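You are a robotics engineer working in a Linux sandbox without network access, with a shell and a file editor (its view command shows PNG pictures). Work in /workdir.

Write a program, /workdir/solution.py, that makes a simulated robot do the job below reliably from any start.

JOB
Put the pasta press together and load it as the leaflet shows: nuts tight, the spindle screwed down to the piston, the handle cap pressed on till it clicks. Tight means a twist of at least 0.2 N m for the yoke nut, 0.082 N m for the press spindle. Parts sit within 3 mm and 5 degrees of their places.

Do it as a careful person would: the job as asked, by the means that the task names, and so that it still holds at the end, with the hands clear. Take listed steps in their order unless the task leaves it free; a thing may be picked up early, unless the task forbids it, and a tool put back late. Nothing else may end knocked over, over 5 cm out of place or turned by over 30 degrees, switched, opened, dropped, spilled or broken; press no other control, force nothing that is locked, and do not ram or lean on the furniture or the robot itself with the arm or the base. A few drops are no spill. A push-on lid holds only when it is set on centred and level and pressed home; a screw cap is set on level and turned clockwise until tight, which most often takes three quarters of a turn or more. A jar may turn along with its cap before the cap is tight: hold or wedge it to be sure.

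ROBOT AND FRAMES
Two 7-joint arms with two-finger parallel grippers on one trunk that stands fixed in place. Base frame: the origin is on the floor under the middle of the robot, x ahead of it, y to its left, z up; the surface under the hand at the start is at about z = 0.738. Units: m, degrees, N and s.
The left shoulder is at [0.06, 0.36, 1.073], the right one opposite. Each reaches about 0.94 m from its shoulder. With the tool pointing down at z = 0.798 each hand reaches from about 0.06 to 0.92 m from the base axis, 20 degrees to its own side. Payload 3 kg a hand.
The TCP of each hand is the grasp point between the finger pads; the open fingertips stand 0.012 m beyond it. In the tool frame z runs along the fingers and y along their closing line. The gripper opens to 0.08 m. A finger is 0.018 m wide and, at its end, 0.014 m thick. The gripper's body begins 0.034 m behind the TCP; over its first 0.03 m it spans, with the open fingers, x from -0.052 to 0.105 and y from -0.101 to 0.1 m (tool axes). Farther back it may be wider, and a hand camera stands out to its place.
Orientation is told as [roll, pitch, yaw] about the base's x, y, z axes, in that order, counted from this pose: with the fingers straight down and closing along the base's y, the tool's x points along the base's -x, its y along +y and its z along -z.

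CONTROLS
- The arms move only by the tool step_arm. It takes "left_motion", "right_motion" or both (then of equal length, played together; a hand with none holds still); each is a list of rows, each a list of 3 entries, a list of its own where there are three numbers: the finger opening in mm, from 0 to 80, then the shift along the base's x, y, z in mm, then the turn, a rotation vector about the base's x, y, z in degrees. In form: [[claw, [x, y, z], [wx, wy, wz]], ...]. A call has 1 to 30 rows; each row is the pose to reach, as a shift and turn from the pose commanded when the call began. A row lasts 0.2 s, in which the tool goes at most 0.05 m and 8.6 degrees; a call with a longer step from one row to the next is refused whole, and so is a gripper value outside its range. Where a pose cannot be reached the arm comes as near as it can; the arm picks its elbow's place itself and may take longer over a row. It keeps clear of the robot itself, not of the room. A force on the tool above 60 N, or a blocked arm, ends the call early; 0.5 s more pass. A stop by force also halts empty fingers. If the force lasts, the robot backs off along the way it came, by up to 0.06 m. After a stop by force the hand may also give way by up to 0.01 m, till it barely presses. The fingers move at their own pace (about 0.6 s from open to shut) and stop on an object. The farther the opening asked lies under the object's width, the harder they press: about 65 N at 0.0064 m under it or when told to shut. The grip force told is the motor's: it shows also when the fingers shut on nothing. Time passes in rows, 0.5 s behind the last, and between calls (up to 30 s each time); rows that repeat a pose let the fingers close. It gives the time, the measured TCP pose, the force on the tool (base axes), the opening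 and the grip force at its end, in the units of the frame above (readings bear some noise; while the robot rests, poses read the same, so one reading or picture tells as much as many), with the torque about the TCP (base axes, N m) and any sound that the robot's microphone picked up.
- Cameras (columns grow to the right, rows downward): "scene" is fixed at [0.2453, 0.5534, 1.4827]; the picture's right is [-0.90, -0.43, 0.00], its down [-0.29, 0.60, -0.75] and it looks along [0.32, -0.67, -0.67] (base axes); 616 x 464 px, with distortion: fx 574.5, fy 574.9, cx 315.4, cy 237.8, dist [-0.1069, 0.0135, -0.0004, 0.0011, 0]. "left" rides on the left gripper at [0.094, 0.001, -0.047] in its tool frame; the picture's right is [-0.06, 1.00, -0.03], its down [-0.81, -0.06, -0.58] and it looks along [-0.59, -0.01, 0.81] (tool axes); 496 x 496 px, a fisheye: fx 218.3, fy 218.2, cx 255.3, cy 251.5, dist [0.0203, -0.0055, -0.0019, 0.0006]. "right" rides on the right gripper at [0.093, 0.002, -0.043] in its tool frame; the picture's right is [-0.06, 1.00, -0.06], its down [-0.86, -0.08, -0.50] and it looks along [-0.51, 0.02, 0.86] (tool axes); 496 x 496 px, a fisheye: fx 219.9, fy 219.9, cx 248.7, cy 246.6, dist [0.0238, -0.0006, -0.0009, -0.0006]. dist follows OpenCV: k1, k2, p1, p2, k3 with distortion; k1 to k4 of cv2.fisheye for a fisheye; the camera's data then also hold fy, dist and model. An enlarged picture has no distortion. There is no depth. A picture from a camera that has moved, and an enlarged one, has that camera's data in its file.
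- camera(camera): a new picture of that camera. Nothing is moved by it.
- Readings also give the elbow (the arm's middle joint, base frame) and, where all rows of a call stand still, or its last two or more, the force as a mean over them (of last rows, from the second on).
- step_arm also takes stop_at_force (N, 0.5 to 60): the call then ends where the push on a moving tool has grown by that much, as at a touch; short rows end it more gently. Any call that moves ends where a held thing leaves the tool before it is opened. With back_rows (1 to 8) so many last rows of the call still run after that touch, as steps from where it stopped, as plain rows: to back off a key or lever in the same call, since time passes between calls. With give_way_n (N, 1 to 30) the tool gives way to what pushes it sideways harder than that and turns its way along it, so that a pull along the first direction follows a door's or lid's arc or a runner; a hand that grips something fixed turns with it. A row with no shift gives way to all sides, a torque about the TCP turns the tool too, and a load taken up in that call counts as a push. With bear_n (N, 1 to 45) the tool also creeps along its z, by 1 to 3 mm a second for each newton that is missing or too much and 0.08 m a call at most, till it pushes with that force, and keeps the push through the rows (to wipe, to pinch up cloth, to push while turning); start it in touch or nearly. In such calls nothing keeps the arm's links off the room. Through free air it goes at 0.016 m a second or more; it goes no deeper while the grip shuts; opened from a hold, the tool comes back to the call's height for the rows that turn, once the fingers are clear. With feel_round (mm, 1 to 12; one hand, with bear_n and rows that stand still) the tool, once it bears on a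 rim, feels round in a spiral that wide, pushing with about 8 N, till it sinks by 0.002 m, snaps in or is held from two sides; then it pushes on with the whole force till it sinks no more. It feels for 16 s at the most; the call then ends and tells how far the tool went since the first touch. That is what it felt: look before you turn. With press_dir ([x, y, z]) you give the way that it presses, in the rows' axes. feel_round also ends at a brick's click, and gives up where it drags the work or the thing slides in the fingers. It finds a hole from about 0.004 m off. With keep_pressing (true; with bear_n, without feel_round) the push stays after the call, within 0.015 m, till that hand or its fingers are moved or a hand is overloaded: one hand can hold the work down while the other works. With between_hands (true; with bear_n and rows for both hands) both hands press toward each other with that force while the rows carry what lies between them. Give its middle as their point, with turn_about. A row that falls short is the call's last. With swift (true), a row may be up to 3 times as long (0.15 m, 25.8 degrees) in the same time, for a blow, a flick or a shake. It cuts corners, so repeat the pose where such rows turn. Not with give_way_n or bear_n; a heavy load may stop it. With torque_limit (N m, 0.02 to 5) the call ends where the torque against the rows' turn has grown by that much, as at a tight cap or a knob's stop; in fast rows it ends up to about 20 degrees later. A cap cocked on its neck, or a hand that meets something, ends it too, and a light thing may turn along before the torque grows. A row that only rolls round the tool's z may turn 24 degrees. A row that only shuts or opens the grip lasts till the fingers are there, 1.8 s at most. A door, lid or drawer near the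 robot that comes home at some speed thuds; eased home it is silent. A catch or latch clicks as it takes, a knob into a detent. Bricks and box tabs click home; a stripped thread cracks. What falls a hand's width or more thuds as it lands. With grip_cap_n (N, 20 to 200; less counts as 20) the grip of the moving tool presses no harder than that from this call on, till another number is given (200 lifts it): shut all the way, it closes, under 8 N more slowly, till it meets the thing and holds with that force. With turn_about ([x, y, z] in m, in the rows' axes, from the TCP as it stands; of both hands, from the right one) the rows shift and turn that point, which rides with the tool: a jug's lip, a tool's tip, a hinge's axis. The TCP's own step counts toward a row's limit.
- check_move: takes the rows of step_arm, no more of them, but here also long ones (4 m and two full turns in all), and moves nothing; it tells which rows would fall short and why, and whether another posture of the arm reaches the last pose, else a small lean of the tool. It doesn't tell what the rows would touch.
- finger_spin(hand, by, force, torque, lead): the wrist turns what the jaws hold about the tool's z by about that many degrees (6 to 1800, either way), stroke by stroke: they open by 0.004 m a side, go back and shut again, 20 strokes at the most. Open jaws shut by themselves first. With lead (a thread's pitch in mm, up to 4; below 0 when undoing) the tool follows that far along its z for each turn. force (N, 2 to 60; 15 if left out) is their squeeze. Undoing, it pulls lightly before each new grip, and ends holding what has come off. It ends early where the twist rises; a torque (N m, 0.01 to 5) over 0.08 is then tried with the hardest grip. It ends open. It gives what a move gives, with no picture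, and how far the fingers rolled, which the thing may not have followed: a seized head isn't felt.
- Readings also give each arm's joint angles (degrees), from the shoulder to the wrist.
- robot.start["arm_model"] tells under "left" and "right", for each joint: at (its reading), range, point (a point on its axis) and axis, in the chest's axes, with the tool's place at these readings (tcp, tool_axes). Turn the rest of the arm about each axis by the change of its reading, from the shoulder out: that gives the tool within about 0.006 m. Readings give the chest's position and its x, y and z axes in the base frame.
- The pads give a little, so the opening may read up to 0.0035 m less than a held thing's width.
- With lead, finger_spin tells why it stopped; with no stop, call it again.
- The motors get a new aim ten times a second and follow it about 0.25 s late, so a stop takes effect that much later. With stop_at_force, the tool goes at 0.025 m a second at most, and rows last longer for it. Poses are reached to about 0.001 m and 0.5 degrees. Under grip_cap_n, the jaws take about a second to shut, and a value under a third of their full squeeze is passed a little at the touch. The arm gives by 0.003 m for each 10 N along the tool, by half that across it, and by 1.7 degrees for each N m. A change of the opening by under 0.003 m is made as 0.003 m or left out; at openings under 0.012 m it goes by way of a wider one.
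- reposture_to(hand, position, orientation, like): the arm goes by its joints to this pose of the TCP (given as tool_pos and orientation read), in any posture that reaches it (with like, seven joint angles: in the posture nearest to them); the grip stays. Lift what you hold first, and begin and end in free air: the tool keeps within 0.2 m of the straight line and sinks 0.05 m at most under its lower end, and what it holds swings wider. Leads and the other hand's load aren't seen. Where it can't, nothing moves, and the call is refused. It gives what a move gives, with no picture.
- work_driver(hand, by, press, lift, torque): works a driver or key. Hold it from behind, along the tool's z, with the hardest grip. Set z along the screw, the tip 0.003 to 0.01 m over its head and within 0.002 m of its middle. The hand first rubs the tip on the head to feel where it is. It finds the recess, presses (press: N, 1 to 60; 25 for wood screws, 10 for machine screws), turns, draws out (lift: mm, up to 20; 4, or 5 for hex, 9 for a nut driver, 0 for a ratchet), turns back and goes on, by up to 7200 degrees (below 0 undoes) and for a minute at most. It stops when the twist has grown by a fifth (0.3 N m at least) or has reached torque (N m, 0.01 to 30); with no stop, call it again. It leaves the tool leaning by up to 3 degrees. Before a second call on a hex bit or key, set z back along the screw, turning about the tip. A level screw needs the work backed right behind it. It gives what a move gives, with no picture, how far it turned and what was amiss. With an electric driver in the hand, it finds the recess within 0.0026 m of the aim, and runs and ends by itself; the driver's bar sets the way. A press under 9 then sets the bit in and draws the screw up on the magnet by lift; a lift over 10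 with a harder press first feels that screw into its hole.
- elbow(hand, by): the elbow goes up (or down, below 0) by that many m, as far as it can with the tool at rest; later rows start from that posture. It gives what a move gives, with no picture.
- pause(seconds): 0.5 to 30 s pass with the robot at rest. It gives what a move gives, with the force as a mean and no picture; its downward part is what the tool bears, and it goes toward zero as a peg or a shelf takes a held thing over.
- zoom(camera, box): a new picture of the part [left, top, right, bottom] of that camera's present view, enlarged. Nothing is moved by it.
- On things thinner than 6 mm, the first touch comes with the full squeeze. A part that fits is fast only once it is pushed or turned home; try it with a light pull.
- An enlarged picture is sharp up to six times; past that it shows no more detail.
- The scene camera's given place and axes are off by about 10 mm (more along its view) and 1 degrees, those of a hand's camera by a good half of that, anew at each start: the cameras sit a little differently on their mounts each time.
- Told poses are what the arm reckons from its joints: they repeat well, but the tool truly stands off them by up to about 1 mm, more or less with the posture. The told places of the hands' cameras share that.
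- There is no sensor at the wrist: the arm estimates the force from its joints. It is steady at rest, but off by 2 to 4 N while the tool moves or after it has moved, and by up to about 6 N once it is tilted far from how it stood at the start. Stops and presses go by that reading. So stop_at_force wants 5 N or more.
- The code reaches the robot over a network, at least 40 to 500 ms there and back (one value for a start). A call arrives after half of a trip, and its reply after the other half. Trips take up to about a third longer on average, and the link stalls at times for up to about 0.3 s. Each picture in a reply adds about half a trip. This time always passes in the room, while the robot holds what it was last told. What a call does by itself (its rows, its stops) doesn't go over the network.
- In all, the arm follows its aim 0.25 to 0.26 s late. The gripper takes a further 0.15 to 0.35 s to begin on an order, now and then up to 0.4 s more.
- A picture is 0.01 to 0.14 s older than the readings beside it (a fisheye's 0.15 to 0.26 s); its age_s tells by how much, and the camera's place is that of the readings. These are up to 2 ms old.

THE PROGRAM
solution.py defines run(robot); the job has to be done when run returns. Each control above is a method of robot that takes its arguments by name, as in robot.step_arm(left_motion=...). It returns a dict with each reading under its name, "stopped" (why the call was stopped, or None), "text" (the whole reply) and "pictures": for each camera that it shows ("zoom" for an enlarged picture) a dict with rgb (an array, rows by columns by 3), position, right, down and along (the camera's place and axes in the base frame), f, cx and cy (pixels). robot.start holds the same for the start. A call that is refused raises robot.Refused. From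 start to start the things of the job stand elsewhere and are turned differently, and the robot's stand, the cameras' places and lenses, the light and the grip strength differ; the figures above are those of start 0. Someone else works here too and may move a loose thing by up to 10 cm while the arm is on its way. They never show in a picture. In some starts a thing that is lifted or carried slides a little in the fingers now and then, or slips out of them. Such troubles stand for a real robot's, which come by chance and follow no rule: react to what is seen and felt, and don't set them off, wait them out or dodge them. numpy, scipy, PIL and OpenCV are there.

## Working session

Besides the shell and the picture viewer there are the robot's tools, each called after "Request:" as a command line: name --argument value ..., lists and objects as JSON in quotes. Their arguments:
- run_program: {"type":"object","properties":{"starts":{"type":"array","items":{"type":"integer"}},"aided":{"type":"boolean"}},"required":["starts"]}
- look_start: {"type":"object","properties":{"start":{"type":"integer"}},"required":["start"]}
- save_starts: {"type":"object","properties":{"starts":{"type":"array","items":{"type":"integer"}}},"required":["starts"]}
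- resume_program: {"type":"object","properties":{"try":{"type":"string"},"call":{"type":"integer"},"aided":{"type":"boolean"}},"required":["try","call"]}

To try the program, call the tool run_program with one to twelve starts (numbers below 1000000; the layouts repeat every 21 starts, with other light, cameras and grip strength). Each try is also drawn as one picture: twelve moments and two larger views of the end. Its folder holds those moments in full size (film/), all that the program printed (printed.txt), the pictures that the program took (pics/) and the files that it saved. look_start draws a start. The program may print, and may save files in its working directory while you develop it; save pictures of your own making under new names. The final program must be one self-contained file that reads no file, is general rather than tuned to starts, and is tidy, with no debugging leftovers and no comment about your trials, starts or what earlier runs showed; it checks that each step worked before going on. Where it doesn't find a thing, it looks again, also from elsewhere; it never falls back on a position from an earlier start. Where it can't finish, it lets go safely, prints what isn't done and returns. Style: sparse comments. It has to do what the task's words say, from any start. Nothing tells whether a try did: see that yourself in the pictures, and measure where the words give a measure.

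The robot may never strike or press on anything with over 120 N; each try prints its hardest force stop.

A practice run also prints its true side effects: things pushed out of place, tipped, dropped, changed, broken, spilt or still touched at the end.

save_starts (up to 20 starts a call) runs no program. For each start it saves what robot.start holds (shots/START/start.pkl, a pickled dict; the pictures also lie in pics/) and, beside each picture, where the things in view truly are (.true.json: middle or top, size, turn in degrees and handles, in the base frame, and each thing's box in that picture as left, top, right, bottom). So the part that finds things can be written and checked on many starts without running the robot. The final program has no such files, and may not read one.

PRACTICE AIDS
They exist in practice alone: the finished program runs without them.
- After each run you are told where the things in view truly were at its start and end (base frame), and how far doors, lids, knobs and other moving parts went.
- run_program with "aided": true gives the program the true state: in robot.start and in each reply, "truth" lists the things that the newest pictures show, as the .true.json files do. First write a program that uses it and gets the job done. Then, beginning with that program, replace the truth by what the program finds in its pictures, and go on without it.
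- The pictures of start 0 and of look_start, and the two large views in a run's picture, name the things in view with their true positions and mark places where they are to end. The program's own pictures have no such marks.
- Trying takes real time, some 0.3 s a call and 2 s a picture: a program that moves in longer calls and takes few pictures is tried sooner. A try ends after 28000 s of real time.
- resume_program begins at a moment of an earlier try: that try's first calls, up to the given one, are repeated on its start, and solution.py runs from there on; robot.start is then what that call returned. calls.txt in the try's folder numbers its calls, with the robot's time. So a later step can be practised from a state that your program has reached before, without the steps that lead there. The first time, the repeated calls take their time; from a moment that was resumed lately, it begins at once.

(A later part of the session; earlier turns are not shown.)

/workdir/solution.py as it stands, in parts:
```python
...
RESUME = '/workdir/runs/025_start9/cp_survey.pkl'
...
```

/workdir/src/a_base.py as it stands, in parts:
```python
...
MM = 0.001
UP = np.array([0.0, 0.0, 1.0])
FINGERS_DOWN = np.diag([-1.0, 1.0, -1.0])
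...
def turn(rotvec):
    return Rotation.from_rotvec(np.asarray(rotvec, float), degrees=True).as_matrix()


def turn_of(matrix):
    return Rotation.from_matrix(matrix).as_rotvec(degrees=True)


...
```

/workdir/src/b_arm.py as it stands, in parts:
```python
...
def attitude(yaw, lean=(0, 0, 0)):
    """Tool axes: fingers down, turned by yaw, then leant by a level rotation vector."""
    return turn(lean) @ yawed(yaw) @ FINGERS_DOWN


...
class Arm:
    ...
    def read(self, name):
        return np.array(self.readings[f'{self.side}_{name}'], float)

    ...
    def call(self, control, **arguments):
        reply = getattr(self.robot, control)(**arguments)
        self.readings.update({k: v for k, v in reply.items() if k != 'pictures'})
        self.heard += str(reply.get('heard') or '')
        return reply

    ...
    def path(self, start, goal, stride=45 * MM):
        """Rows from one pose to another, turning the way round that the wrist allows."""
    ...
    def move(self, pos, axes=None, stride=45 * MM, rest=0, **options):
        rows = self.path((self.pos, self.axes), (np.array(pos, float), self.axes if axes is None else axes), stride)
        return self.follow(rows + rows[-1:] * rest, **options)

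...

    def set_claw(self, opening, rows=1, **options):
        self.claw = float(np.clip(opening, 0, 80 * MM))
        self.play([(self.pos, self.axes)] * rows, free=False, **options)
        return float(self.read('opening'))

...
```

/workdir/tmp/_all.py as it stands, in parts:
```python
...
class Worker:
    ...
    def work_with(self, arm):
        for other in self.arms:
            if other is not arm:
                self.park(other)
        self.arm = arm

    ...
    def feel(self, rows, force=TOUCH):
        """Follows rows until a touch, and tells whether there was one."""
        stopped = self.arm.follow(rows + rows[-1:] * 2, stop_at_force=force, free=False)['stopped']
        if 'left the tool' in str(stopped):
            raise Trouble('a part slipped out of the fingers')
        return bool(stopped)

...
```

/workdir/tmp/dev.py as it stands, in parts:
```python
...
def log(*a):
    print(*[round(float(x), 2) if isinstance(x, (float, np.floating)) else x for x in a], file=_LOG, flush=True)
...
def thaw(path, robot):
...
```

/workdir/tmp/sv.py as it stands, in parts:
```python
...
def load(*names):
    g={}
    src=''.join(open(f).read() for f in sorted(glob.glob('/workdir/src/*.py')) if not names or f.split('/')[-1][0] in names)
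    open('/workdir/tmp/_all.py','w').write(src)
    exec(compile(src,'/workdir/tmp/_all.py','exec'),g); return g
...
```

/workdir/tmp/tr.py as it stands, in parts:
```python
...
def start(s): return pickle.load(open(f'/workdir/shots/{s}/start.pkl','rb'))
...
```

```bash
cd /workdir && W=330 tmp/lg 026
```

```text
 #59 t107 r 20r c80 [-200. -500. 67.] -> [330.2 -500.2 1149.9] F [1.3 1.4 -0.6] Mz -0.01 o 80.0 g 0.0 sw -101/-14/-13 
 #60 t111 l 18r c80 [339.1 -263. -39.9] -> [668.8 236.8 1109.7] F [-1. 1.1 -0.6] Mz -0.25 o 80.0 g 0.1 sw -40/10/-115 
 #61 t112 l elbow {'by': 0.2} -> [668.7 236.9 1109.7] F [-0.5 0.9 -0.3] Mz -0.27 o 80.0 g 0.1 sw -39/10/-115 
 TEXT []
 q [47.6 14.5 -40.3 97.8 10.1 71.2 -115. ] [0.19 0.29 1.36]
 #62 t113 l elbow {'by': 0.2} -> [668.7 236.9 1109.7] F [-0.5 0.8 -0.3] Mz -0.27 o 80.0 g 0.1 sw -39/10/-115 
 TEXT []
 q [47.6 14.5 -40.3 97.8 10.1 71.2 -115. ] [0.19 0.29 1.36]
 #63 t114 l 6r c80 [0. 0. -160.] -> [669.4 237.7 950.1] F [-1.8 -1.3 0.9] Mz -0.26 o 80.0 g 0.1 sw -66/19/-121 
 q [44.9 24.7 -36.6 109.4 18.7 51.9 -120.7]
 #64 t118 l 15r c80 [-0.1 -0.1 -90. ] -> [669.3 236.6 860.4] F [0.3 0.3 1.2] Mz -0.22 o 80.0 g 0.0 sw -80/26/-125 
 q [41.7 33.6 -31.9 110.5 25.7 43. -125.1]
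 #65 t123 l 21r c80 [-0. 0.1 -0.1] -> [669.3 236.6 860.4] F [0.3 0.3 1.2] Mz -0.21 o 80.0 g 0.0 sw -80/26/-125 
 q [41.7 33.6 -31.9 110.5 25.7 43. -125.1]
 #66 t124 l elbow {'by': 0.2} -> [669.3 236.6 860.4] F [0.5 0.1 0.9] Mz -0.3 o 80.0 g 0.0 sw -61/20/-121 
 TEXT []
 q [35.2 31.6 -24.9 110.9 19.7 41.6 -121.3] [0.27 0.26 1.3 ]
 #67 t127 l 9r c80 [-0. 0.1 -30.1] -> [669.3 237.2 830.2] F [-0.3 0.6 0.3] Mz -0.2 o 80.0 g 0.1 sw -63/21/-122 
 q [33.6 34.9 -23. 110.5 21.3 38.7 -122.3]
 #68 t129 l 9r c80 [-0. -0. 280.] -> [668.8 237.6 1110.1] F [0.5 -1. -0.2] Mz -0.08 o 80.0 g 0.1 sw -23/6/-112 
 #69 t134 l 22r c80 [-170.3 48.9 -7.8] -> [499.2 286.4 1102.3] F [0.7 -1.7 2.5] Mz -0.21 o 80.0 g 0.1 sw 46/-8/60 
 #70 t136 l 7r c80 [-48.7 13.9 -2.2] -> [450.5 300. 1099.4] F [0.6 0.2 2.8] Mz -0.33 o 80.0 g 0.1 sw 42/-7/105 
 #71 t137 l elbow {'by': 0.2} -> [450.2 299.6 1099.6] F [1.6 -0.4 2.5] Mz -0.3 o 80.0 g 0.1 sw 42/-7/105 
 TEXT []
 q [24.5 -29.3 -14.1 142.7 -7.3 65.8 105. ] [-0.01 0.41 1.39]
model elbow [0.01 0.37 1.47]
 #72 t140 l 12r c80 [-0.1 0. -219.9] -> [449.8 299.3 880.8] F [0.8 -0.6 1.1] Mz -0.07 o 80.0 g 0.1 sw 6/-2/100 
 q [24.3 -4.1 -16. 157.4 -2.1 26.3 100.2]
 #73 t141 l elbow {'by': 0.2} -> [449.8 299.3 880.8] F [0.9 -0.6 1.1] Mz -0.07 o 80.0 g 0.0 sw 6/-2/100 
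 TEXT []
 q [24.3 -4.1 -16. 157.4 -2.1 26.3 100.2] [0.12 0.36 1.39]
 #74 t143 l 7r c80 [0. 0.1 219.9] -> [450.1 300.5 1100.2] F [0.3 -0.3 -1.3] Mz -0.22 o 80.0 g 0.1 sw 43/-7/105 
 #75 t149 l 22r c80 [-0. -185.3 -0. ] -> [449.9 114.9 1100.5] F [0. -1.8 0.9] Mz -0.25 o 80.0 g 0.1 sw 50/-10/-30 
 #76 t152 l 14r c80 [0. -114.8 -0.1] -> [450.2 -0.5 1100.2] F [-0.3 -0.1 1.6] Mz -0.01 o 80.0 g 0.0 sw 13/-3/-125 
 #77 t153 l elbow {'by': 0.2} -> [450.1 -0.1 1100.2] F [-0.4 0. 1.6] Mz -0.01 o 80.0 g 0.0 sw 14/-3/-125 
 TEXT []
 q [75.3 -4.9 -31.8 119.1 -2.9 64.9 -124.9] [0.11 0.33 1.39]
model elbow [0.12 0.3 1.47]
 #78 t156 l 12r c80 [-0. 0.1 -220. ] -> [450.1 -0.1 880. ] F [-1.5 -1.2 1.1] Mz -0.1 o 80.0 g 0.0 sw -49/15/-138 
 q [75. 17.1 -31.6 131. 15.4 35.3 -138. ]
 #79 t157 l elbow {'by': 0.2} -> [450.1 0. 880. ] F [-1.5 -1.2 1.1] Mz -0.09 o 80.0 g 0.0 sw -49/15/-138 
 TEXT []
 q [75. 17.1 -31.6 131. 15.4 35.3 -138. ] [0.14 0.22 1.35]
 #80 t159 l 7r c80 [-0. 0. 220.] -> [450.1 0.7 1100.4] F [-0.5 -1. -1. ] Mz -0.26 o 80.0 g 0.0 sw 14/-3/-125 
 #81 t164 l 22r c80 [-0. -0.1 -0.1] -> [450.2 -0.2 1099.8] F [1.2 -1.8 -0.2] Mz -0.23 o 80.0 g 0.0 sw 12/-3/38 
 #82 t166 l 7r c80 [-0. 0. 0.] -> [449.7 -0.1 1099.8] F [-0.9 -1.6 0.7] Mz -0.09 o 80.0 g 0.1 sw 9/-2/84 
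 #83 t167 l elbow {'by': 0.2} -> [449.8 -0.4 1099.7] F [-1. -1.7 0.7] Mz -0.09 o 80.0 g 0.1 sw 9/-2/84 
 TEXT []
 q [68. -4.6 -24.6 119.2 -2.1 64.8 84.2] [0.11 0.33 1.39]
model elbow [0.12 0.3 1.47]
 #84 t170 l 12r c80 [0. 0. -220.] -> [450.4 0.3 879.9] F [-0.1 -1.7 0.9] Mz -0.05 o 80.0 g 0.0 sw -38/12/74 
 q [68.4 16. -25.2 131.3 11.9 34.6 74.2]
 #85 t171 l elbow {'by': 0.2} -> [450.4 0.3 879.9] F [-0.2 -1.7 1. ] Mz -0.04 o 80.0 g 0.1 sw -38/12/74 
 TEXT []
 q [68.4 16. -25.2 131.3 11.9 34.6 74.2] [0.15 0.22 1.36]
 #86 t173 l 7r c80 [-0.1 -0. 220. ] -> [450. -0.1 1100.4] F [-0.7 -1.7 1.5] Mz -0.2 o 80.0 g 0.0 sw 10/-2/84 
 #87 t178 l 20r c80 [50. 300. -0.1] -> [500. 299.7 1099.8] F [0.2 -1.9 -0.2] Mz -0.18 o 80.0 g 0.0 sw 92/-39/-52 
 #88 t179 l elbow {'by': 0.2} -> [499.9 299.7 1099.7] F [-0.8 -2. -1.2] Mz -0.3 o 80.0 g 0.0 sw 68/-36/-55 
 TEXT []
 q [59.9 -19.6 -38.6 130.3 -35.5 79.1 -54.6] [0.08 0.42 1.39]
model elbow [0.08 0.35 1.48]
 #89 t182 l 12r c80 [0. 0. -220.] -> [499.7 299.9 879.9] F [-0.4 -1. 0.5] Mz -0.09 o 80.0 g 0.1 sw -22/-29/-52 
 q [56.4 8.3 -42.1 143.1 -29.3 40.8 -51.6]
 #90 t183 l elbow {'by': 0.2} -> [499.8 299.9 879.9] F [-0.4 -1. 0.5] Mz -0.09 o 80.0 g 0.2 sw -22/-29/-52 
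 TEXT []
 q [56.4 8.3 -42.1 143.1 -29.3 40.8 -51.6] [0.16 0.3 1.38]
 #91 t185 l 7r c80 [0. 0. 220.] -> [499.8 299.9 1100. ] F [0.6 -1. -1.1] Mz -0.09 o 80.0 g 0.0 sw 67/-35/-55 
 #92 t188 l 11r c80 [0. 0. 0.] -> [499.8 299.1 1099.5] F [-1. 0.1 1.1] Mz 0.06 o 80.0 g 0.0 sw 184/-10/-74 
 #93 t190 l elbow {'by': 0.2} -> [499.9 300. 1099.5] F [-1.7 -0.5 0.5] Mz -0.1 o 80.0 g 0.0 sw 25/23/-100 
 TEXT []
 q [12.3 -19.5 -12.5 136.6 23.1 64.3 -100.2] [0.04 0.38 1.4 ]
model elbow [0.07 0.36 1.48]
 #94 t193 l 12r c80 [0. 0.1 -219.9] -> [500.2 299.8 879.9] F [-0.7 -0.3 0.5] Mz -0.25 o 80.0 g 0.1 sw -17/46/-126 
 q [16.2 4.6 -13.3 145.8 45.5 37.7 -125.7]
 #95 t194 l elbow {'by': 0.2} -> [500.2 299.8 879.9] F [-0.7 -0.4 0.4] Mz -0.25 o 80.0 g 0.0 sw -17/46/-126 
 TEXT []
 q [16.2 4.6 -13.3 145.8 45.5 37.7 -125.7] [0.17 0.35 1.38]
 #96 t196 l 7r c80 [-0. 0. 220.] -> [499.6 300.1 1099.8] F [-0.6 0.3 -0.5] Mz -0.12 o 80.0 g 0.1 sw 26/23/-100 
```

```bash
cd /workdir && python - <<'E'
import pickle,numpy as np
np.set_printoptions(precision=3,suppress=True,linewidth=200)
s=pickle.load(open('shots/0/start.pkl','rb'))
for k,v in s['arm_model']['left'].items(): print(k,np.array(v).tolist())
E
python - <<'E'
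p='/workdir/src/b_arm.py'; s=open(p).read()
s=s.replace('''    def set_claw(self, opening''','''    def pose_at(self, joints):
        pos, axes = self.model['tcp'], np.eye(3)
        for point, axis, angle in list(zip(self.model['point'], self.model['axis'], joints - self.model['at']))[::-1]:
            spin = turn(axis * angle)
            pos, axes = point + spin @ (pos - point), spin @ axes
        return pos, axes

    def raise_elbow(self):
        """Brings the elbow straight up, as the clearances are reckoned, with the tool nearly at rest."""
        def misfit(joints, swivel):
            pos, axes = self.pose_at(joints)
            return np.r_[(pos - here[0]) / MM, 5 * turn_of(axes @ here[1].T), joints[2] - swivel]

        for _ in range(4):
            now = self.read('joint angles')
            if abs(now[2]) < 4:
                return
            here = self.pose_at(now)
            like = least_squares(misfit, now, args=(now[2] - np.clip(now[2], -25, 25),)).x
            orientation = Rotation.from_matrix(self.axes @ FINGERS_DOWN).as_euler('xyz', degrees=True)
            self.call('reposture_to', hand=self.side, position=self.pos.tolist(), orientation=orientation.tolist(), like=like.tolist())
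            self.resting = False

    def set_claw(self, opening''')
open(p,'w').write(s)
E
cat > tmp/x5.py <<'E'
def run(robot):
    job = thaw(RESUME, robot); a = job.arms[0]; job.work_with(a)
    def el():
        log('   q', a.read('joint angles')); a.raise_elbow(); log('   q', a.read('joint angles'), a.read('orientation'))
    a.move([0.669, 0.237, 1.11], attitude(-120))
    el()
    a.move([0.669, 0.237, 0.79], rest=2); log('   q', a.read('joint angles'))
    a.claw=0.064
    job.feel(a.path((a.pos,a.axes),(a.pos-0.035*UP,a.axes),5*MM),10); log('   q', a.read('joint angles'))
    a.move([0.669, 0.237, 1.11])
    for p, yaw, lean in (([0.45, 0.0, 1.1], -170, (0,0,0)), ([0.5, 0.3, 1.1], -90, (25,0,0)), ([0.5, 0.3, 1.1], -90, (-25,0,0))):
        a.move(p, attitude(yaw, lean)); el()
        a.move(np.array(p) - 0.25 * UP, rest=5); log('   q', a.read('joint angles')); a.move(p)
E
tmp/build 025_start9 survey tmp/x5.py
```

```text
at [13.32, 1.75, 5.04, 102.37, -0.17, 75.81, 18.39]
range [[-164.0, 164.0], [-99.0, 99.0], [-164.0, 164.0], [6.0, 174.0], [-164.0, 164.0], [-33.0, 179.0], [-209.0, 119.0]]
point [[0.06, 0.36, 0.0], [0.06, 0.36, 0.0], [0.0694, 0.3578, 0.3159], [0.1477, 0.3318, 0.3133], [0.5202, 0.2081, 0.2997], [0.5202, 0.2081, 0.2997], [0.6038, 0.1803, 0.1928]]
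axis [[0.0, 0.0, -1.0], [0.2305, 0.9731, 0.0], [-0.0298, 0.0071, -0.9995], [0.3151, 0.9491, -0.0027], [-0.9202, 0.3062, 0.244], [0.3157, 0.9488, 0.0001], [-0.0011, 0.0002, 1.0]]
slides [False, False, False, False, False, False, False]
tcp [0.6039, 0.1802, 0.0928]
tool_axes [[-1.0, 0.0002, -0.0011], [0.0002, 1.0, -0.0002], [0.0011, -0.0002, -1.0]]
CHECKPOINT survey call 58
```

Request:
resume_program --try "025_start9" --call 58

```text
start 9: the program ran to its end; ended at 155 s after 21 calls; force stops 0; side effects: none; picture: runs/027_start9/film.png
truly, at the start (base frame, m): bronze die middle [0.668, 0.237, 0.743], turned -71.0 degrees; press barrel middle [0.726, 0.135, 0.785], turned 119.0 degrees; roll of stiff dough middle [0.726, 0.019, 0.77], turned 125.0 degrees; press piston middle [0.723, 0.26, 0.754], turned 117.0 degrees; press pillar middle [0.756, -0.071, 0.813], turned 55.0 degrees; press pillar middle [0.775, -0.138, 0.813], turned 162.0 degrees; press yoke middle [0.742, 0.391, 0.748], turned 83.0 degrees; press handle middle [0.558, 0.039, 0.743], turned -90.0 degrees; yoke nut middle [0.452, 0.271, 0.743], turned 78.0 degrees; yoke nut middle [0.688, -0.134, 0.743], turned -114.0 degrees; press spindle middle [0.798, -0.168, 0.808], turned -150.0 degrees; handle cap middle [0.467, -0.095, 0.745], turned -168.0 degrees; sauce pot lid middle [0.523, 0.465, 0.749], turned -86.0 degrees; sauce pot middle [0.454, 0.523, 0.754], turned -127.0 degrees
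truly, at the end (base frame, m): bronze die middle [0.668, 0.237, 0.743], turned -71.0 degrees; press barrel middle [0.726, 0.135, 0.785], turned 119.0 degrees; roll of stiff dough middle [0.726, 0.019, 0.77], turned 125.0 degrees; press piston middle [0.723, 0.26, 0.754], turned 117.0 degrees; press pillar middle [0.756, -0.071, 0.813], turned 55.0 degrees; press pillar middle [0.775, -0.138, 0.813], turned 162.0 degrees; press yoke middle [0.742, 0.391, 0.748], turned 83.0 degrees; press handle middle [0.558, 0.039, 0.743], turned -90.0 degrees; yoke nut middle [0.452, 0.271, 0.743], turned 78.0 degrees; yoke nut middle [0.688, -0.134, 0.743], turned -114.0 degrees; press spindle middle [0.798, -0.168, 0.808], turned -150.0 degrees; handle cap middle [0.467, -0.095, 0.745], turned -168.0 degrees; sauce pot lid middle [0.523, 0.465, 0.749], turned -86.0 degrees; hard cheese cube middle [0.653, 0.431, 0.756], turned -57.0 degrees; hard cheese cube middle [0.625, 0.478, 0.756], turned -65.0 degrees; sauce pot middle [0.454, 0.523, 0.754], turned -127.0 degrees
```

```bash
cd /workdir && W=400 tmp/lg 027 | sed "s/{'position.*} ->/->/"
```

```text
 #59 t106 r 20r c80 [-200. -500. 67.] -> [330.2 -500.2 1149.7] F [1.7 1.6 -0.4] Mz -0.04 o 80.0 g 0.0 sw -101/-14/-13 
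 #60 t111 l 18r c80 [339.1 -263. -39.9] -> [669.3 236.6 1109.9] F [-1.3 0.9 -0.3] Mz -0.26 o 80.0 g 0.1 sw -40/10/-115 
 q [47.6 14.8 -40.4 97.5 10. 71.6 -115.4]
 #61 t112 l reposture_to -> [668.8 236.7 1109.9] F [-1.5 -0.9 -0.9] Mz -0.34 o 80.0 g 0.1 sw -14/3/-111 
 TEXT []
 #62 t114 l reposture_to -> [669.1 237. 1109.6] F [-2.7 -1.1 1.1] Mz -0.23 o 80.0 g 0.0 sw -3/0/-1
 TEXT []
 q [13.7 11.6 -2.5 97.7 0.5 70.9 -108.9] [-0.2 0. -120.1]
 #63 t117 l 12r c80 [-0. 0.1 -320. ] -> [669.5 237.1 789.9] F [-0.4 1.2 1.5] Mz -0.25 o 80.0 g 0.1 sw -1/0/-109 
 q [11.6 37.2 -0.2 110. 0.1 33.1 -108.8]
 #64 t119 l 10r c64 [0. 0. -35.] S10 -> [669.2 237. 754.9] F [1. -1.8 0.3] Mz -0.09 o 64.0 g 0.0 sw -0/-0/-109 
 q [11.4 41.6 0. 108.5 -0.2 30. -108.6]
 #65 t122 l 10r c64 [-0.1 -0. 355. ] -> [668.8 237. 1110.6] F [-0.1 -0.8 0. ] Mz -0.29 o 64.0 g 0.0 sw 3/-1/-108 
 #66 t125 l 10r c64 [-219. -237. -10.1] -> [449.3 -0.1 1100.3] F [-0.4 0.1 0.7] Mz -0.28 o 64.0 g 0.0 sw -7/1/-128 
 q [24. -4.5 18.3 119.2 1.4 65. -128.2]
 #67 t126 l reposture_to -> [449.6 0.3 1100.2] F [-0.6 -0.4 1.2] Mz -0.3 o 64.0 g 0.1 sw -
 TEXT []
 #68 t127 l reposture_to -> [449.7 0.3 1100.2] F [-0.6 -0.3 1.3] Mz -0.3 o 64.0 g 0.2 sw 
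 TEXT []
 #69 t128 l reposture_to -> [449.7 0.3 1100.2] F [-0.6 -0.2 1.2] Mz -0.3 o 64.0 g 0.0 sw 
 TEXT []
 #70 t129 l reposture_to -> [449.7 0.3 1100.2] F [-0.6 -0.2 1.3] Mz -0.3 o 64.0 g 0.0 sw 
 TEXT []
 q [34.2 -4.3 8.4 119.1 0.6 65. -127.6] [0. 0.1 -169.8]
 #71 t132 l 13r c64 [0.1 0. -250. ] -> [450. -0.1 850. ] F [-0.7 0.3 0.3] Mz -0.08 o 64.0 g 0.0 sw 16/-5/-123 
 q [33.9 18.6 8.4 131.4 -5.4 30.3 -123.2]
 #72 t135 l 8r c64 [0. 0. 250.] -> [449.4 0.2 1100.9] F [-0.8 -0.6 0.4] Mz -0.26 o 64.0 g 0.0 sw -4/1/-128 
 #73 t138 l 14r c64 [50.1 300. -0.2] -> [500.5 300. 1100.4] F [0. -1.9 0. ] Mz -0.03 o 64.0 g 0.0 sw -4/-24/-64 
 q [14.6 -15.1 2.4 131.3 -24.3 73. -64.2]
 q [14.6 -15.1 2.4 131.3 -24.3 73. -64.2] [-0.1 24.9 -90.1]
 #74 t141 l 13r c64 [-0.1 0. -250.1] -> [499.6 300.4 849.8] F [-1.3 -1.5 1. ] Mz -0.11 o 64.0 g 0.1 sw 14/-40/-44 
 q [12.3 10.8 0.9 142. -39.6 40.5 -43.6]
 #75 t144 l 8r c64 [0.1 -0.1 250. ] -> [500.9 300.6 1099.9] F [-2.6 -0.6 -0.7] Mz -0.13 o 64.0 g 0.0 sw -5/-24/-64 
 #76 t148 l 11r c64 [-0.1 -0.1 0. ] -> [500.2 299.8 1099.8] F [-0.1 -0.8 -0.5] Mz -0.22 o 64.0 g 0.1 sw 36/21/-98 
 q [18.1 -20.1 -17.9 136.8 21.2 63.4 -98.3]
 #77 t149 l reposture_to -> [500.1 299.6 1100.3] F [-1.1 -0.7 -0.7] Mz -0.09 o 64.0 g 0.1
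 TEXT []
 q [-0.9 -19. -0.4 136.2 27.3 66. -103.2] [0. -24.9 -89.9]
 #78 t153 l 13r c64 [-0. 0. -250.] -> [499.7 300.3 850.4] F [-0.6 -1.6 2.3] Mz 0.01 o 64.0 g 0.1 sw -16/49/-129 
 q [2.9 9.1 0.7 145.3 48.6 33.9 -129.3]
 #79 t155 l 8r c64 [0. -0. 249.9] -> [499.3 299.3 1099.9] F [-1.5 -1.1 0.5] Mz -0.06 o 64.0 g 0.0 sw 5/27/-103 
```

```bash
cd /workdir; tmp/lg 025_start19 SURVEY | grep -v "^ #\|TEXT\|CHECKP" | cut -c1-110 | tr '\n' '|' | sed 's/|PICK/\nPICK/g'; echo; echo; tmp/lg 025_start4 "PICK yoke" | grep -v "^ #\|TEXT\|CHECKP" | cut -c1-110 | tr '\n' '|' | sed 's/|PICK/\nPICK/g'; python - <<'E'
import cv2,numpy as np
a=[cv2.imread(f'/workdir/runs/025_start{s}/final.png') for s in (4,19)]
h=min(i.shape[0] for i in a)
cv2.imwrite('/workdir/tmp/a.png',np.hstack([i[:h] for i in a]))
E
```

```text
SURVEY 744.32 [652.73 62.2 744.32] 99.12 0.41 [('barrel', 1.12), ('piston', 1.11), ('pillar', 1.06), ('pillar'|STUCK ['nut']|RAKE nut [('r', 0, 0, 280), ('r', 0, 0, 280), ('r', 0, 0, 280), ('r', 0, 0, 280)]
PICK pillar 2.6 right 0 0 [713.5 -206.74 755.72]|sight pillar [0.04 0.47] 0.0 0.41 1.24|opening 17.8 17.84|PUSH nut Push(site=0, angle=280, length=0.034) 6.69 -80.0 4.0|in hand pillar [0.58 -0.32 -0.02] 0.07 0.59|sight nut [0.14 0. ] 0.0 0.55 1.03|sight nut [0.09 0. ] 0.0 0.55 1.07|sight nut [-3.85 0.37] 0.0 0.58 1.14|PUSH nut Push(site=0, angle=280, length=0.034) 5.4 -80.0 0.0|in hand pillar [0.45 0.19 0.02] 0.03 0.54|sight nut [0.19 -0.29] 0.0 0.58 1.14|sight nut [-0.2 0.06] 0.0 0.53 1.02|sight nut [0.28 1.88] 0.0 0.52 1.0|PUSH nut Push(site=0, angle=280, length=0.034) 4.59 -80.0 0.0|in hand pillar [-0.5 0.06 -0.12] -0.07 0.6|sight nut [-0.29 0.01] 0.0 0.59 1.14|sight nut [0.4 -0.02] 0.0 0.49 0.94|sight nut [-1.72 0.79] 0.0 0.5 0.94|PUSH nut Push(site=0, angle=280, length=0.034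) 4.79 -80.0 0.0|in hand pillar [-0.03 -0.04 -0.02] 0.01 0.62|sight nut [-0.7 -0.26] 0.0 0.5 0.94|sight nut [-0.36 0.26] 0.0 0.51 0.98|sight nut [0.49 1.56] 0.0 0.48 0.9|SET DOWN pillar [500. 151.1 744.32]|in hand pillar [0.07 -0.13 -0.06] 0.05 0.62|foot [-0.02 0.57 -0.1 ]|sight pillar [-0.24 -0.29] 0.0 0.47 1.41|STUCK []
PICK die 14.24 left 0 0 [759.93 399.97 744.32]|sight die [-0.64 -0.44] 0.0 0.62 0.97|opening 46.6 47.58|in hand die [0.01 0.08 0.04] -0.19 0.61|stand [-0.24 0.45] 0.13 0.42|foot [-0.26 -0.36 74.22] 74|gauge die [0.08 -0.04 73.83] 74 0.54
PICK barrel 8.65 right 0 0 [458.21 25.78 744.32]|sight barrel [-0.45 -0.02] 0.0 0.6 1.63|opening 49.6 49.56|in hand barrel [0.44 -0.26 0.16] 0.19 0.56|stand [-0.75 -0.51] -0.11 0.52|foot [0.43 0.21 80.05] 80|gauge barrel [0.19 0.28 80.13] 80 0.56
PICK dough 8.1 left 0 0 [623.13 216.74 744.32]|sight dough [-0.68 -0.02] 0.0 0.57 1.31|opening 34.0 37.66|in hand dough [-2.38 -0.98 0.58] -0.17 0.31|stand [-0.34 0.48] -0.38 0.51|foot [0.31 -0.23 135.11] 135|gauge dough [0.01 0. 138.08] 135 0.13
PICK piston 7.7 left 0 0 [606.45 305.1 744.32]|sight piston [-0.24 -0.43] 0.0 0.44 0.93|opening 39.6 40.64|in hand piston [0.19 -0.37 0.06] 0.07 0.59|stand [-1.69 0.41] 0.36 0.44|foot [-0.04 -0.88 159.14] 160.5|gauge piston [0.01 0.03 159.84] 160 0.47
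PICK pillar 13.89 left 0 0 [499.74 151.38 744.32]|sight pillar [0.1 0.77] 0.0 0.49 1.46|opening 17.8 17.84|in hand pillar [-0.38 0.02 -0.25] -0.01 0.62|stand [-0.42 1.21] -0.11 0.48|foot [-60.08 -0.55 92.06] 92|gauge pillar [-59.99 -0.05 79.88] 80 0.42
PICK pillar 17.35 right -10 0 [714.13 -154.23 755.72]|sight pillar [0.41 0.83] 0.0 0.55 1.66|opening 16.8 17.84|in hand pillar [0.87 0.35 -0.19] 0.08 0.46|stand [-0.6 0.04] -0.14 0.5|foot [59.77 0.02 91.24] 92|gauge pillar [60.03 0.04 79.23] 80 0.5
PICK yoke 8.02 left 0 0 [463.25 -205.51 744.32]|sight yoke [-1.38 0.12] -0.03 0.4 0.74|opening 35.6 35.68|in hand yoke [0.29 0.12 0.25] 0.76 0.56|stand [-0.49 1.35] 0.03 0.6|foot [-1.65 -0.07 212.72] 212|gauge yoke [-0. 0. 211.63] 212 0.52
PICK nut 12.39 right 0 0 [561.8 -16.56 744.32]|sight nut [-1.16 -0.22] 0.0 0.53 0.79|opening 27.8 29.74|in hand nut [0.17 -0.15 0.38] 0.06 0.43|stand [0.05 -0.09] -0.04 0.62|foot [-60.49 0.61 237.82] 238|gauge nut [-60. 0.03 234.79] 235.32 0.41|gauge nut [-60. 0. 232.38] 232.29 0.44|gauge nut [-59.99 -0.01 229.94] 230.5 0.49|gauge nut [-60. -0.01 229.92] 230.5 0.47|gauge nut [-59.99 0.03 229.73] 230.5 0.49
PICK nut 28.36 right -15 0 [763.87 -78.3 744.32]|sight nut [-0.51 0.37] 0.0 0.47 0.83|opening 27.7 29.74|SET DOWN nut [460. -28.9 744.32]|in hand nut [0.19 -0.05 0.36] 0.0 0.5|foot [0.52 0.52 -0.3 ]|sight nut [-0.44 -1.37] 0.0 0.51 0.94
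PICK nut 4.8 left 0 0 [460.07 -29.75 744.32]|sight nut [-0.85 1.18] 0.0 0.55 0.89|opening 28.6 29.74|in hand nut [0.46 0.12 0.26] 0.22 0.39|stand [0.04 0.34] 0.24 0.56|foot [60.71 0.09 237.94] 238|gauge nut [60. 0.01 235.08] 235.44 0.42|gauge nut [60. 0.02 232.49] 232.58 0.42|gauge nut [60.04 0.01 230.19] 230.5 0.4|gauge nut [60.04 0.01 230.18] 230.5 0.48
PICK spindle 4.17 right 0 0 [690.02 -244.94 755.72]|sight spindle [-0.22 0.2 ] 0.0 0.25 1.0|opening 27.1 27.75|in hand spindle [0.1 0.06 0.03] -0.13 0.35|stand [0.29 -1.28] -0.09 0.56|square 19.28 0.4 15.12|foot [1.63 0.72 219.61] 224|gauge spindle [0. -0.02 213.96] 213.61 0.27|gauge spindle [-0. 0.01 209.66] 207.96 0.29|gauge spindle [0. -0.01 203.17] 203.66 0.27|gauge spindle [0.01 0.01 198.72] 198.5 0.18|gauge spindle [0.02 0.11 198.62] 198.5 0.23|square ends 27.07 0.4
PICK handle 7.23 right 0 0 [404.7 178.05 744.32]|sight handle [-0.42 0.11] -0.13 0.33 0.74|opening 24.1 23.79|in hand handle [-0.02 -0.03 0.12] -0.15 0.46|stand [0.63 -0.01] -0.16 0.56|foot [0.38 0.69 310.62] 296.5|in hand handle [0.16 0.15 0.03] -0.05 0.46|stand [0.69 -0.26] -0.18 0.56|foot [0.47 0.21 310.9 ] 296.5|in hand handle [-0.03 -0.26 0.26] -0.04 0.47|stand [0.78 -0.19] -0.17 0.58|foot [0.57 0.5 310.43] 296.5|in hand handle [0.07 0.01 -0.02] 0.0 0.47|stand [0.91 -0.52] -0.18 0.58|foot [0.4 0.22 311.05] 296.5|in hand handle [-0.22 0.3 -0.05] -0.02 0.47|stand [0.68 -0.19] -0.16 0.55|foot [0.66 1.28 296.37] 296.5|gauge handle [0.02 -0.01 296.55] 296.5 0.52
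PICK cap 7.48 left 0 0 [538.03 63.16 744.32]|sight cap [-0.43 -0.73] 0.0 0.56 0.44|opening 20.6 21.81|in hand cap [-0.47 0.11 -0.1 ] 0.07 0.37|stand [-0.85 1.28] -0.03 0.55|foot [-1.11 -0.1 314.48] 314|gauge cap [-0.01 0.03 312.48] 312.5 0.43|

PICK yoke 8.87 right 0 0 [724.98 -349.85 737.35]|sight yoke [-0.43 0.66] -0.18 0.52 1.03|opening 34.4 34.38|in hand yoke [0.7 0.08 -0.69] -0.9 0.49|stand [0.31 -0.35] 0.08 0.56|foot [0.64 0.12 212.55] 212|gauge yoke [0. -0.23 213.21] 212 0.55
PICK nut 6.11 right 0 0 [469.58 -335.01 737.35]|sight nut [0.79 0.34] 0.0 0.54 1.09|opening 27.4 28.65|in hand nut [0.11 0.01 0. ] 0.04 0.45|stand [0.1 0.57] 0.09 0.55|foot [-59.92 0.13 238. ] 238|gauge nut [-60. 0. 235.82] 235.5 0.47|gauge nut [-60. 0. 233.38] 233.32 0.49|gauge nut [-59.99 -0.01 230.82] 230.88 0.49|gauge nut [-59.99 0. 230.96] 230.5 0.48|gauge nut [-60. 0. 230.99] 230.5 0.54
PICK nut 17.45 right -10 0 [879.9 -388.69 737.35]|sight nut [0.05 0.01] 0.0 0.55 1.04|opening 27.0 28.65|SET DOWN nut [520. -60.15 737.35]|in hand nut [-0.2 -0.08 -0.08] -0.28 0.51|foot [0.66 0.53 -0.09]|sight nut [-0.23 -0.34] 0.0 0.54 0.98
PICK nut 4.62 right 0 0 [520.43 -59.96 737.35]|sight nut [-0.23 -0.01] 0.0 0.53 1.01|opening 25.9 28.65|in hand nut [-0.73 -0.02 -0.6 ] -0.52 0.45|stand [-0.15 0.21] 0.02 0.42|foot [60.04 -0.5 242.71] 238|in hand nut [-0.2 0.11 -0.17] -0.2 0.46|stand [-0.12 0.19] 0.02 0.36|foot [60.17 -0.25 242.99] 238|in hand nut [0.41 -0.04 0.21] 0.11 0.46|stand [0.02 0.07] -0.0 0.36|foot [61.91 0.09 237.33] 238|gauge nut [60. -0.01 236.09] 234.83 0.46|gauge nut [60. -0. 233.44] 233.59 0.44|gauge nut [60. -0.01 230.96] 230.94 0.45|gauge nut [59.99 0.03 230.85] 230.5 0.49|gauge nut [60. -0.01 230.95] 230.5 0.55
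PICK spindle 4.86 right 0 0 [801.4 -313.68 748.33]|sight spindle [0.13 0.12] 0.0 0.32 1.33|opening 26.3 26.74|in hand spindle [-0.16 0.06 -0.08] -0.01 0.34|stand [-0.03 0.06] 0.02 0.59|square 32.24 0.43 -7.34|foot [0.99 -0.69 224.46] 224|gauge spindle [0.03 0.05 219.33] 218.46 0.23|gauge spindle [0.02 0.04 213.19] 213.33 0.25|gauge spindle [0.03 0.05 207.28] 207.19 0.24|gauge spindle [0.02 0.04 201.43] 201.28 0.24|gauge spindle [0.07 -0.02 199.25] 198.5 0.17|gauge spindle [0.05 -0.02 199.29] 198.5 0.22|square ends -1.13 0.49
PICK handle 20.34 left -20 -45 [817.32 142.14 737.35]|sight handle [0.97 -0.05] -0.27 0.38 0.95|opening 13.7 15.28|in hand handle [1.94 -0.02 3.14] 0.97 0.27|stand [-0.21 -1.11] 0.02 0.66|foot [1.2 -0.51 308.43] 296.5|in hand handle [-2.2 0. -3.27] -1.7 0.15|in hand handle [-2.97 0. -5.58] 0.5 0.41|stand [-0.14 1.68] 0.04 0.58|foot [0.46 -0.47 303.88] 296.5|in hand handle [-1.36 -0.14 -3.06] -1.07 0.44|stand [-0.09 1.85] 0.01 0.59|foot [0.12 -0.23 307.17] 296.5|in hand handle [0.08 0.09 0.15] 0.21 0.44|stand [0. 1.73] 0.04 0.56|foot [0.13 -0.16 306.97] 296.5|in hand handle [-0.28 0.06 -0.68] -0.2 0.45|stand [-0.38 -1.24] 0.04 0.65|foot [-0.5 1.36 291.37] 296.5|gauge handle [0. 0.01 297.08] 296.5 0.15|gauge handle [0. 0. 286.06] 291.37 0.15|gauge handle [0. -0. 300.87] 296.5 0.1|gauge handle [0. -0. 291.41] 291.37 0.11|gauge handle [-0. -0. 298.39] 296.5 0.14|gauge handle [-0. -0. 298.99] 291.37 0.16|TROUBLE <run_path>.Trouble: the handle is not where it was|stock cap [0.29 0.66 0. ] 0.82|stock cap [-0.01 0.23 0. ] 0.79|TROUBLE <run_path>.Trouble: the handle is nowhere to be seen|stock cap [0.03 0.08 0. ] 0.78|stock handle [-126.99 328.46 -278.27] 0.85
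PICK handle 11.54 right 0 -45 [600.8 206.54 737.35]|sight handle [-0.77 1.71] 0.3 0.48 1.11|opening 14.1 15.28|in hand handle [-0.16 0.01 -0.3 ] -0.12 0.5|stand [0.64 0.54] 0.04 0.56|foot [0.72 -0.37 296.17] 296.5|gauge handle [0. -0.25 297.01] 296.5 0.45
PICK cap 4.97 right 0 0 [615.28 128.84 737.35]|sight cap [-0.54 0.48] 0.0 0.57 0.85|opening 20.0 21.01|in hand cap [-0.12 -0.11 -0.01] -0.01 0.48|stand [-0.04 -0.31] 0.11 0.57|foot [1.53 -0.14 319.78] 314|in hand cap [-0.01 0.26 0.06] 0.05 0.45|stand [-0.22 -0.2 ] 0.08 0.56|foot [0.58 0.04 320.24] 314|in hand cap [-0.09 -0.14 0. ] 0.09 0.48|stand [-0.05 -0.11] 0.07 0.57|foot [1.27 -0.32 313.75] 314|gauge cap [0.01 -0.01 314.12] 312.5 0.53|
```

View /workdir/tmp/a.png

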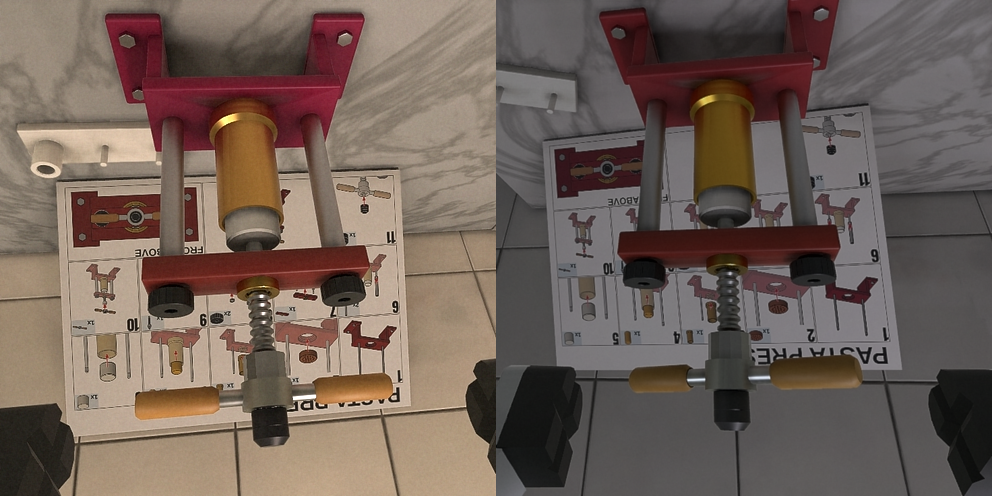

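```bash
cd /workdir; grep -c raise_elbow src/b_arm.py; W=200 tmp/lg 025_start4 "PICK handle" "TROUBLE" | head -42; grep -A200 "PICK handle 20" runs/025_start4/log.txt | grep zoom | head -30 | tr -d '\n'
```

```text
1
PICK handle 20.34 left -20 -45 [817.32 142.14 737.35]
 #414 t1167 r 21r c43 [-400.2 -380.2 74.2] -> [329.7 -500.1 1149.7] F [0.1 -2.6 -1. ] Mz 0.0 o 41.8 g 0.1 
 #415 t1172 l 22r c80 [442. -359. -161.1] -> [772.2 140.4 989.9] F [-1.6 0.7 -2.1] Mz -0.09 o 79.9 g 0.2 
 #416 t1174 l 6r c80 [-0. 0.1 -201.5] -> [772.4 140.8 788.2] F [-0.3 -0.1 0.3] Mz 0.08 o 79.9 g 0.1 
sight handle [0.97 -0.05] -0.27 0.38 0.95
 #420 t1178 l 4r c31 [0.9 0.2 -0.1] -> [773.2 141.7 787.4] F [0. -0.6 -0.6] Mz 0.08 o 31.4 g 0.1 
 #421 t1180 l 9r c31 [-0. -0.1 -33. ] S10 -> [773. 140.9 754.5] F [-1.3 -2.6 -3.2] Mz 0.11 o 31.4 g 0.1 
 #422 t1182 l 5r c0 [0. 0. 0.] -> [772.8 140.8 755. ] F [-0.7 -2.1 -2.4] Mz 0.11 o 13.7 g 44.3 
opening 13.7 15.28
 #423 t1185 l 11r c0 [0. 0. 50.] -> [772.6 141.5 803.7] F [-1.1 2.2 -3.5] Mz -0.02 o 13.7 g 44.2 
 #424 t1190 l 22r c0 [-27.8 -154.4 289.4] -> [745.5 -13.2 1093.4] F [-0.1 0.2 -1.6] Mz 0.0 o 13.3 g 43.9 
 #425 t1192 l 7r c0 [-11.2 -61.8 -19.9] -> [733.2 -75.4 1073.9] F [-0.4 0.7 -3.7] Mz 0.06 o 13.3 g 43.7 
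in hand handle [1.94 -0.02 3.14] 0.97 0.27
stand [-0.21 -1.11] 0.02 0.66
 #432 t1197 l 3r c0 [-0.1 -1.4 -3.8] -> [734.4 -76.6 1070.1] F [-0.2 0.2 -3.3] Mz 0.05 o 13.3 g 44.6 
 #433 t1200 l 22r c0 [-0.1 0. -29.1] S7 -> [734.3 -75.4 1052.4] F [1. 0.4 -1.4] Mz -0.03 o 13.3 g 44.1 TOUCH
foot [1.2 -0.51 308.43] 296.5
 #434 t1202 l 5r c0 [0. 0. 24.4] -> [733.6 -76.6 1076.3] F [0.5 -1.3 -1.8] Mz -0.07 o 13.3 g 44.0 
in hand handle [-2.2 0. -3.27] -1.7 0.15
in hand handle [-2.97 0. -5.58] 0.5 0.41
stand [-0.14 1.68] 0.04 0.58
 #441 t1207 l 6r c0 [-0. 3.2 -13.1] -> [733.6 -72.9 1063.4] F [0.8 -1.4 -0.8] Mz -0.05 o 13.3 g 43.9 
 #442 t1212 l 22r c0 [0.1 0. -29.1] S7 -> [734.3 -72.4 1041.3] F [2.8 -0.2 -2.5] Mz -0.03 o 13.3 g 43.5 TOUCH
foot [0.46 -0.47 303.88] 296.5
 #443 t1214 l 6r c0 [0. 0. 28.8] -> [733.3 -73.6 1069.5] F [-1.1 0.5 -3.6] Mz -0.01 o 13.3 g 44.0 
in hand handle [-1.36 -0.14 -3.06] -1.07 0.44
stand [-0.09 1.85] 0.01 0.59
 #449 t1217 l 3r c0 [0.4 1.5 -8.8] -> [734.4 -71.8 1060.6] F [0. 0.2 -2.9] Mz 0.02 o 13.3 g 43.8 
 #450 t1221 l 22r c0 [-0.1 0.1 -29. ] S7 -> [734.2 -72.6 1041.9] F [1.3 -0.3 -2.6] Mz 0.01 o 13.3 g 43.9 TOUCH
foot [0.12 -0.23 307.17] 296.5
 #451 t1223 l 6r c0 [0. 0. 25.6] -> [734.5 -71.5 1067.3] F [-0.9 -0.5 -3.5] Mz 0.05 o 13.3 g 43.8 
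in hand handle [0.08 0.09 0.15] 0.21 0.44
stand [0. 1.73] 0.04 0.56
 #457 t1226 l 3r c0 [-0.3 -2. -6.4] -> [733.6 -73.6 1061.2] F [0.4 -0.1 -3.8] Mz 0.01 o 13.3 g 43.8 
 #458 t1230 l 22r c0 [0.1 -0.2 -29.2] S7 -> [734.2 -72.7 1041.8] F [-0.8 1. -1.5] Mz -0.03 o 13.3 g 43.6 TOUCH
foot [0.13 -0.16 306.97] 296.5
 #459 t1232 l 6r c0 [0. 0. 25.8] -> [734.5 -73.6 1066.7] F [0.6 -1.4 -3.4] Mz -0.05 o 13.3 g 43.9 
in hand handle [-0.28 0.06 -0.68] -0.2 0.45
stand [-0.38 -1.24] 0.04 0.65
 #465 t1235 l 3r c0 [-1.9 -2.6 -6.7] -> [732. -76.1 1060.3] F [1.7 -0.1 -2.1] Mz -0.05 o 13.3 g 43.8 
 #466 t1240 l 22r c0 [0.2 0.1 -29.1] S7 -> [732.3 -75.7 1031.5] F [2.4 -1.9 -0.2] Mz -0.07 o 12.9 g 44.9 
 #467 t1242 l 7r c0 [0. 0. -4.8] S7 -> [732.4 -76.2 1026.4] F [0.2 -1.7 0.6] Mz -0.09 o 12.9 g 43.6 
  #419 zoom  #428 zoom  #429 zoom  #430 zoom  #431 zoom  #437 zoom  #438 zoom  #439 zoom  #440 zoom  #445 zoom  #446 zoom  #447 zoom  #448 zoom  #453 zoom  #454 zoom  #455 zoom  #456 zoom  #461 zoom  #462 zoom  #463 zoom  #464 zoom  #471 zoom  #472 zoom  #476 zoom  #477 zoom  #481 zoom  #482 zoom  #489 zoom  #492 zoom  #496 zoom
```

```bash
cd /workdir && W=330 tmp/lg 025_start19 "^square 19" "square ends" | grep -v gauge; W=200 tmp/lg 025_start4 "PICK cap" | tail -16
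```

```text
square 19.28 0.4 15.12
 #493 t1236 r 6r c0 [0.3 -1. -6.9] -> [652.7 61.1 1077.7] F [0.3 1.5 -2.8] Mz 0.14 o 27.1 g 48.8 
 #494 t1241 r 22r c0 [0. -0. -23.7] S7 -> [652.2 62.6 1054.8] F [-1.4 4.4 -1.9] Mz 0.22 o 27.2 g 49.0 
 #495 t1242 r 2r c0 [0. 0. 0.] S7 -> [652.2 62.6 1054.8] F [-1.1 4.2 -1.9] Mz 0.22 o 27.2 g 49.1 
foot [1.63 0.72 219.61] 224
 #496 t1271 r finger_spin {'by': 360, 'force': 25, 'lead': 4, 'torque': 0.2} -> [652.2 62.6 1049.8] F [-1.5 3.1 -1.3] Mz 0.21 o 42.4 g 0.1 {'fingers rolled': 360.0, 'strokes': 4}
 TEXT ['fingers rolled: 360.0', 'strokes: 4']
 #499 t1274 r 3r c44 [0.7 -1.5 -1.2] -> [652.9 61.7 1048.2] F [-0.4 2.4 -1.1] Mz 0.23 o 42.4 g 0.0 
 #500 t1304 r finger_spin {'by': 360, 'force': 25, 'lead': 4, 'torque': 0.2} -> [652.3 62.2 1042.3] F [0. 2.6 -0.8] Mz 0.25 o 42.4 g 0.0 {'fingers rolled': 360.0, 'strokes': 4}
 TEXT ['fingers rolled: 360.0', 'strokes: 4']
 #503 t1307 r 3r c44 [0.6 -1.1 2. ] -> [652.9 61.5 1044.6] F [-1.5 2.1 -1.2] Mz 0.17 o 42.4 g 0.0 
 #504 t1338 r finger_spin {'by': 360, 'force': 25, 'lead': 4, 'torque': 0.2} -> [651.9 63.2 1038.6] F [-0.3 1.6 -0.6] Mz 0.17 o 42.2 g 0.1 {'fingers rolled': 360.0, 'strokes': 4}
 TEXT ['fingers rolled: 360.0', 'strokes: 4']
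 #507 t1340 r 3r c44 [1. -2.1 -0.7] -> [653.4 61.7 1037.4] F [-0.3 2.1 -0.2] Mz 0.17 o 42.2 g 0.0 
 #508 t1367 r finger_spin {'by': 360, 'force': 25, 'lead': 4, 'torque': 0.2} -> [652.4 63.2 1034.7] F [0.1 0.6 -0.6] Mz 0.11 o 42.2 g 0.2 {'stopped': 'the twist at the wrist rose to the torque asked for', 'fingers rolled': 181.0, 'strokes': 4}
 TEXT ['fingers rolled: 181.0', 'strokes: 4', 'stopped: the twist at the wrist rose to the torque asked for']
 #511 t1370 r 4r c44 [0. 0. 0.] -> [652.4 63.2 1034.7] F [0.1 0.5 -0.7] Mz 0.12 o 42.2 g 0.1 
 #512 t1372 r 8r c44 [0. 0. 59.6] -> [652.1 62.3 1094.5] F [-0.2 1.8 -1.1] Mz 0.09 o 42.2 g 0.0 
square ends 27.07 0.4
 #656 t1573 r 19r c0 [0.1 0. -17.6] S7 -> [729.5 -120. 1058.3] F [0.3 -1.1 -1.1] Mz 0.03 o 20.0 g 44.6 TOUCH
foot [0.58 0.04 320.24] 314
 #657 t1574 r 3r c0 [0. 0. 13.1] -> [730.1 -121.3 1071.5] F [0.1 -0.8 -3. ] Mz 0.03 o 20.0 g 43.6 
in hand cap [-0.09 -0.14 0. ] 0.09 0.48
stand [-0.05 -0.11] 0.07 0.57
 #662 t1578 r 3r c0 [-0.2 1.4 -6.7] -> [729.3 -119. 1064.7] F [-1.8 -1.3 -1.3] Mz 0.1 o 20.0 g 44.1 
 #663 t1582 r 19r c0 [0.1 -0.1 -17.2] S7 -> [729.9 -119.3 1052.1] F [-0.7 -3.5 0.3] Mz 0.1 o 20.0 g 43.5 TOUCH
foot [1.27 -0.32 313.75] 314
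 #664 t1584 r 5r c0 [0. -0.5 -4. ] -> [729.9 -119.6 1051.9] F [0.9 -1.6 5.8] Mz 0.1 o 20.0 g 44.2 
 #665 t1585 r 4r c0 [0. 0. -3.8] -> [730.2 -119.2 1050.9] F [1.5 -0.7 11.3] Mz 0.12 o 20.0 g 43.9 {'heard': 'snap'}
 #666 t1587 r 5r c0 [0.3 0.6 6.6] -> [730.3 -119.2 1050.9] F [2.2 -1.2 -0.8] Mz 0.12 o 20.0 g 44.2 
 #667 t1588 r 4r c37 [0. 0. 0.] -> [729.2 -119.4 1051. ] F [-1.5 -2.2 -1.3] Mz 0.15 o 37.0 g 0.1 
 #668 t1590 r 6r c37 [0. 0. 33.3] -> [729.9 -119.6 1083.4] F [0.3 -1.8 -3.2] Mz -0.03 o 37.0 g 0.0 
gauge cap [0.01 -0.01 314.12] 312.5 0.53
 #672 t1597 r 15r c80 [-200.6 -0.9 -16.4] -> [529.2 -120.8 1067.8] F [0.3 0. -0.2] Mz 0.12 o 79.9 g 0.0 
 #676 t1603 r 18r c80 [-199.4 -379.5 82.5] -> [329.5 -499.7 1150.7] F [0.4 -0.5 -1.9] Mz 0.09 o 79.9 g 0.0 
```

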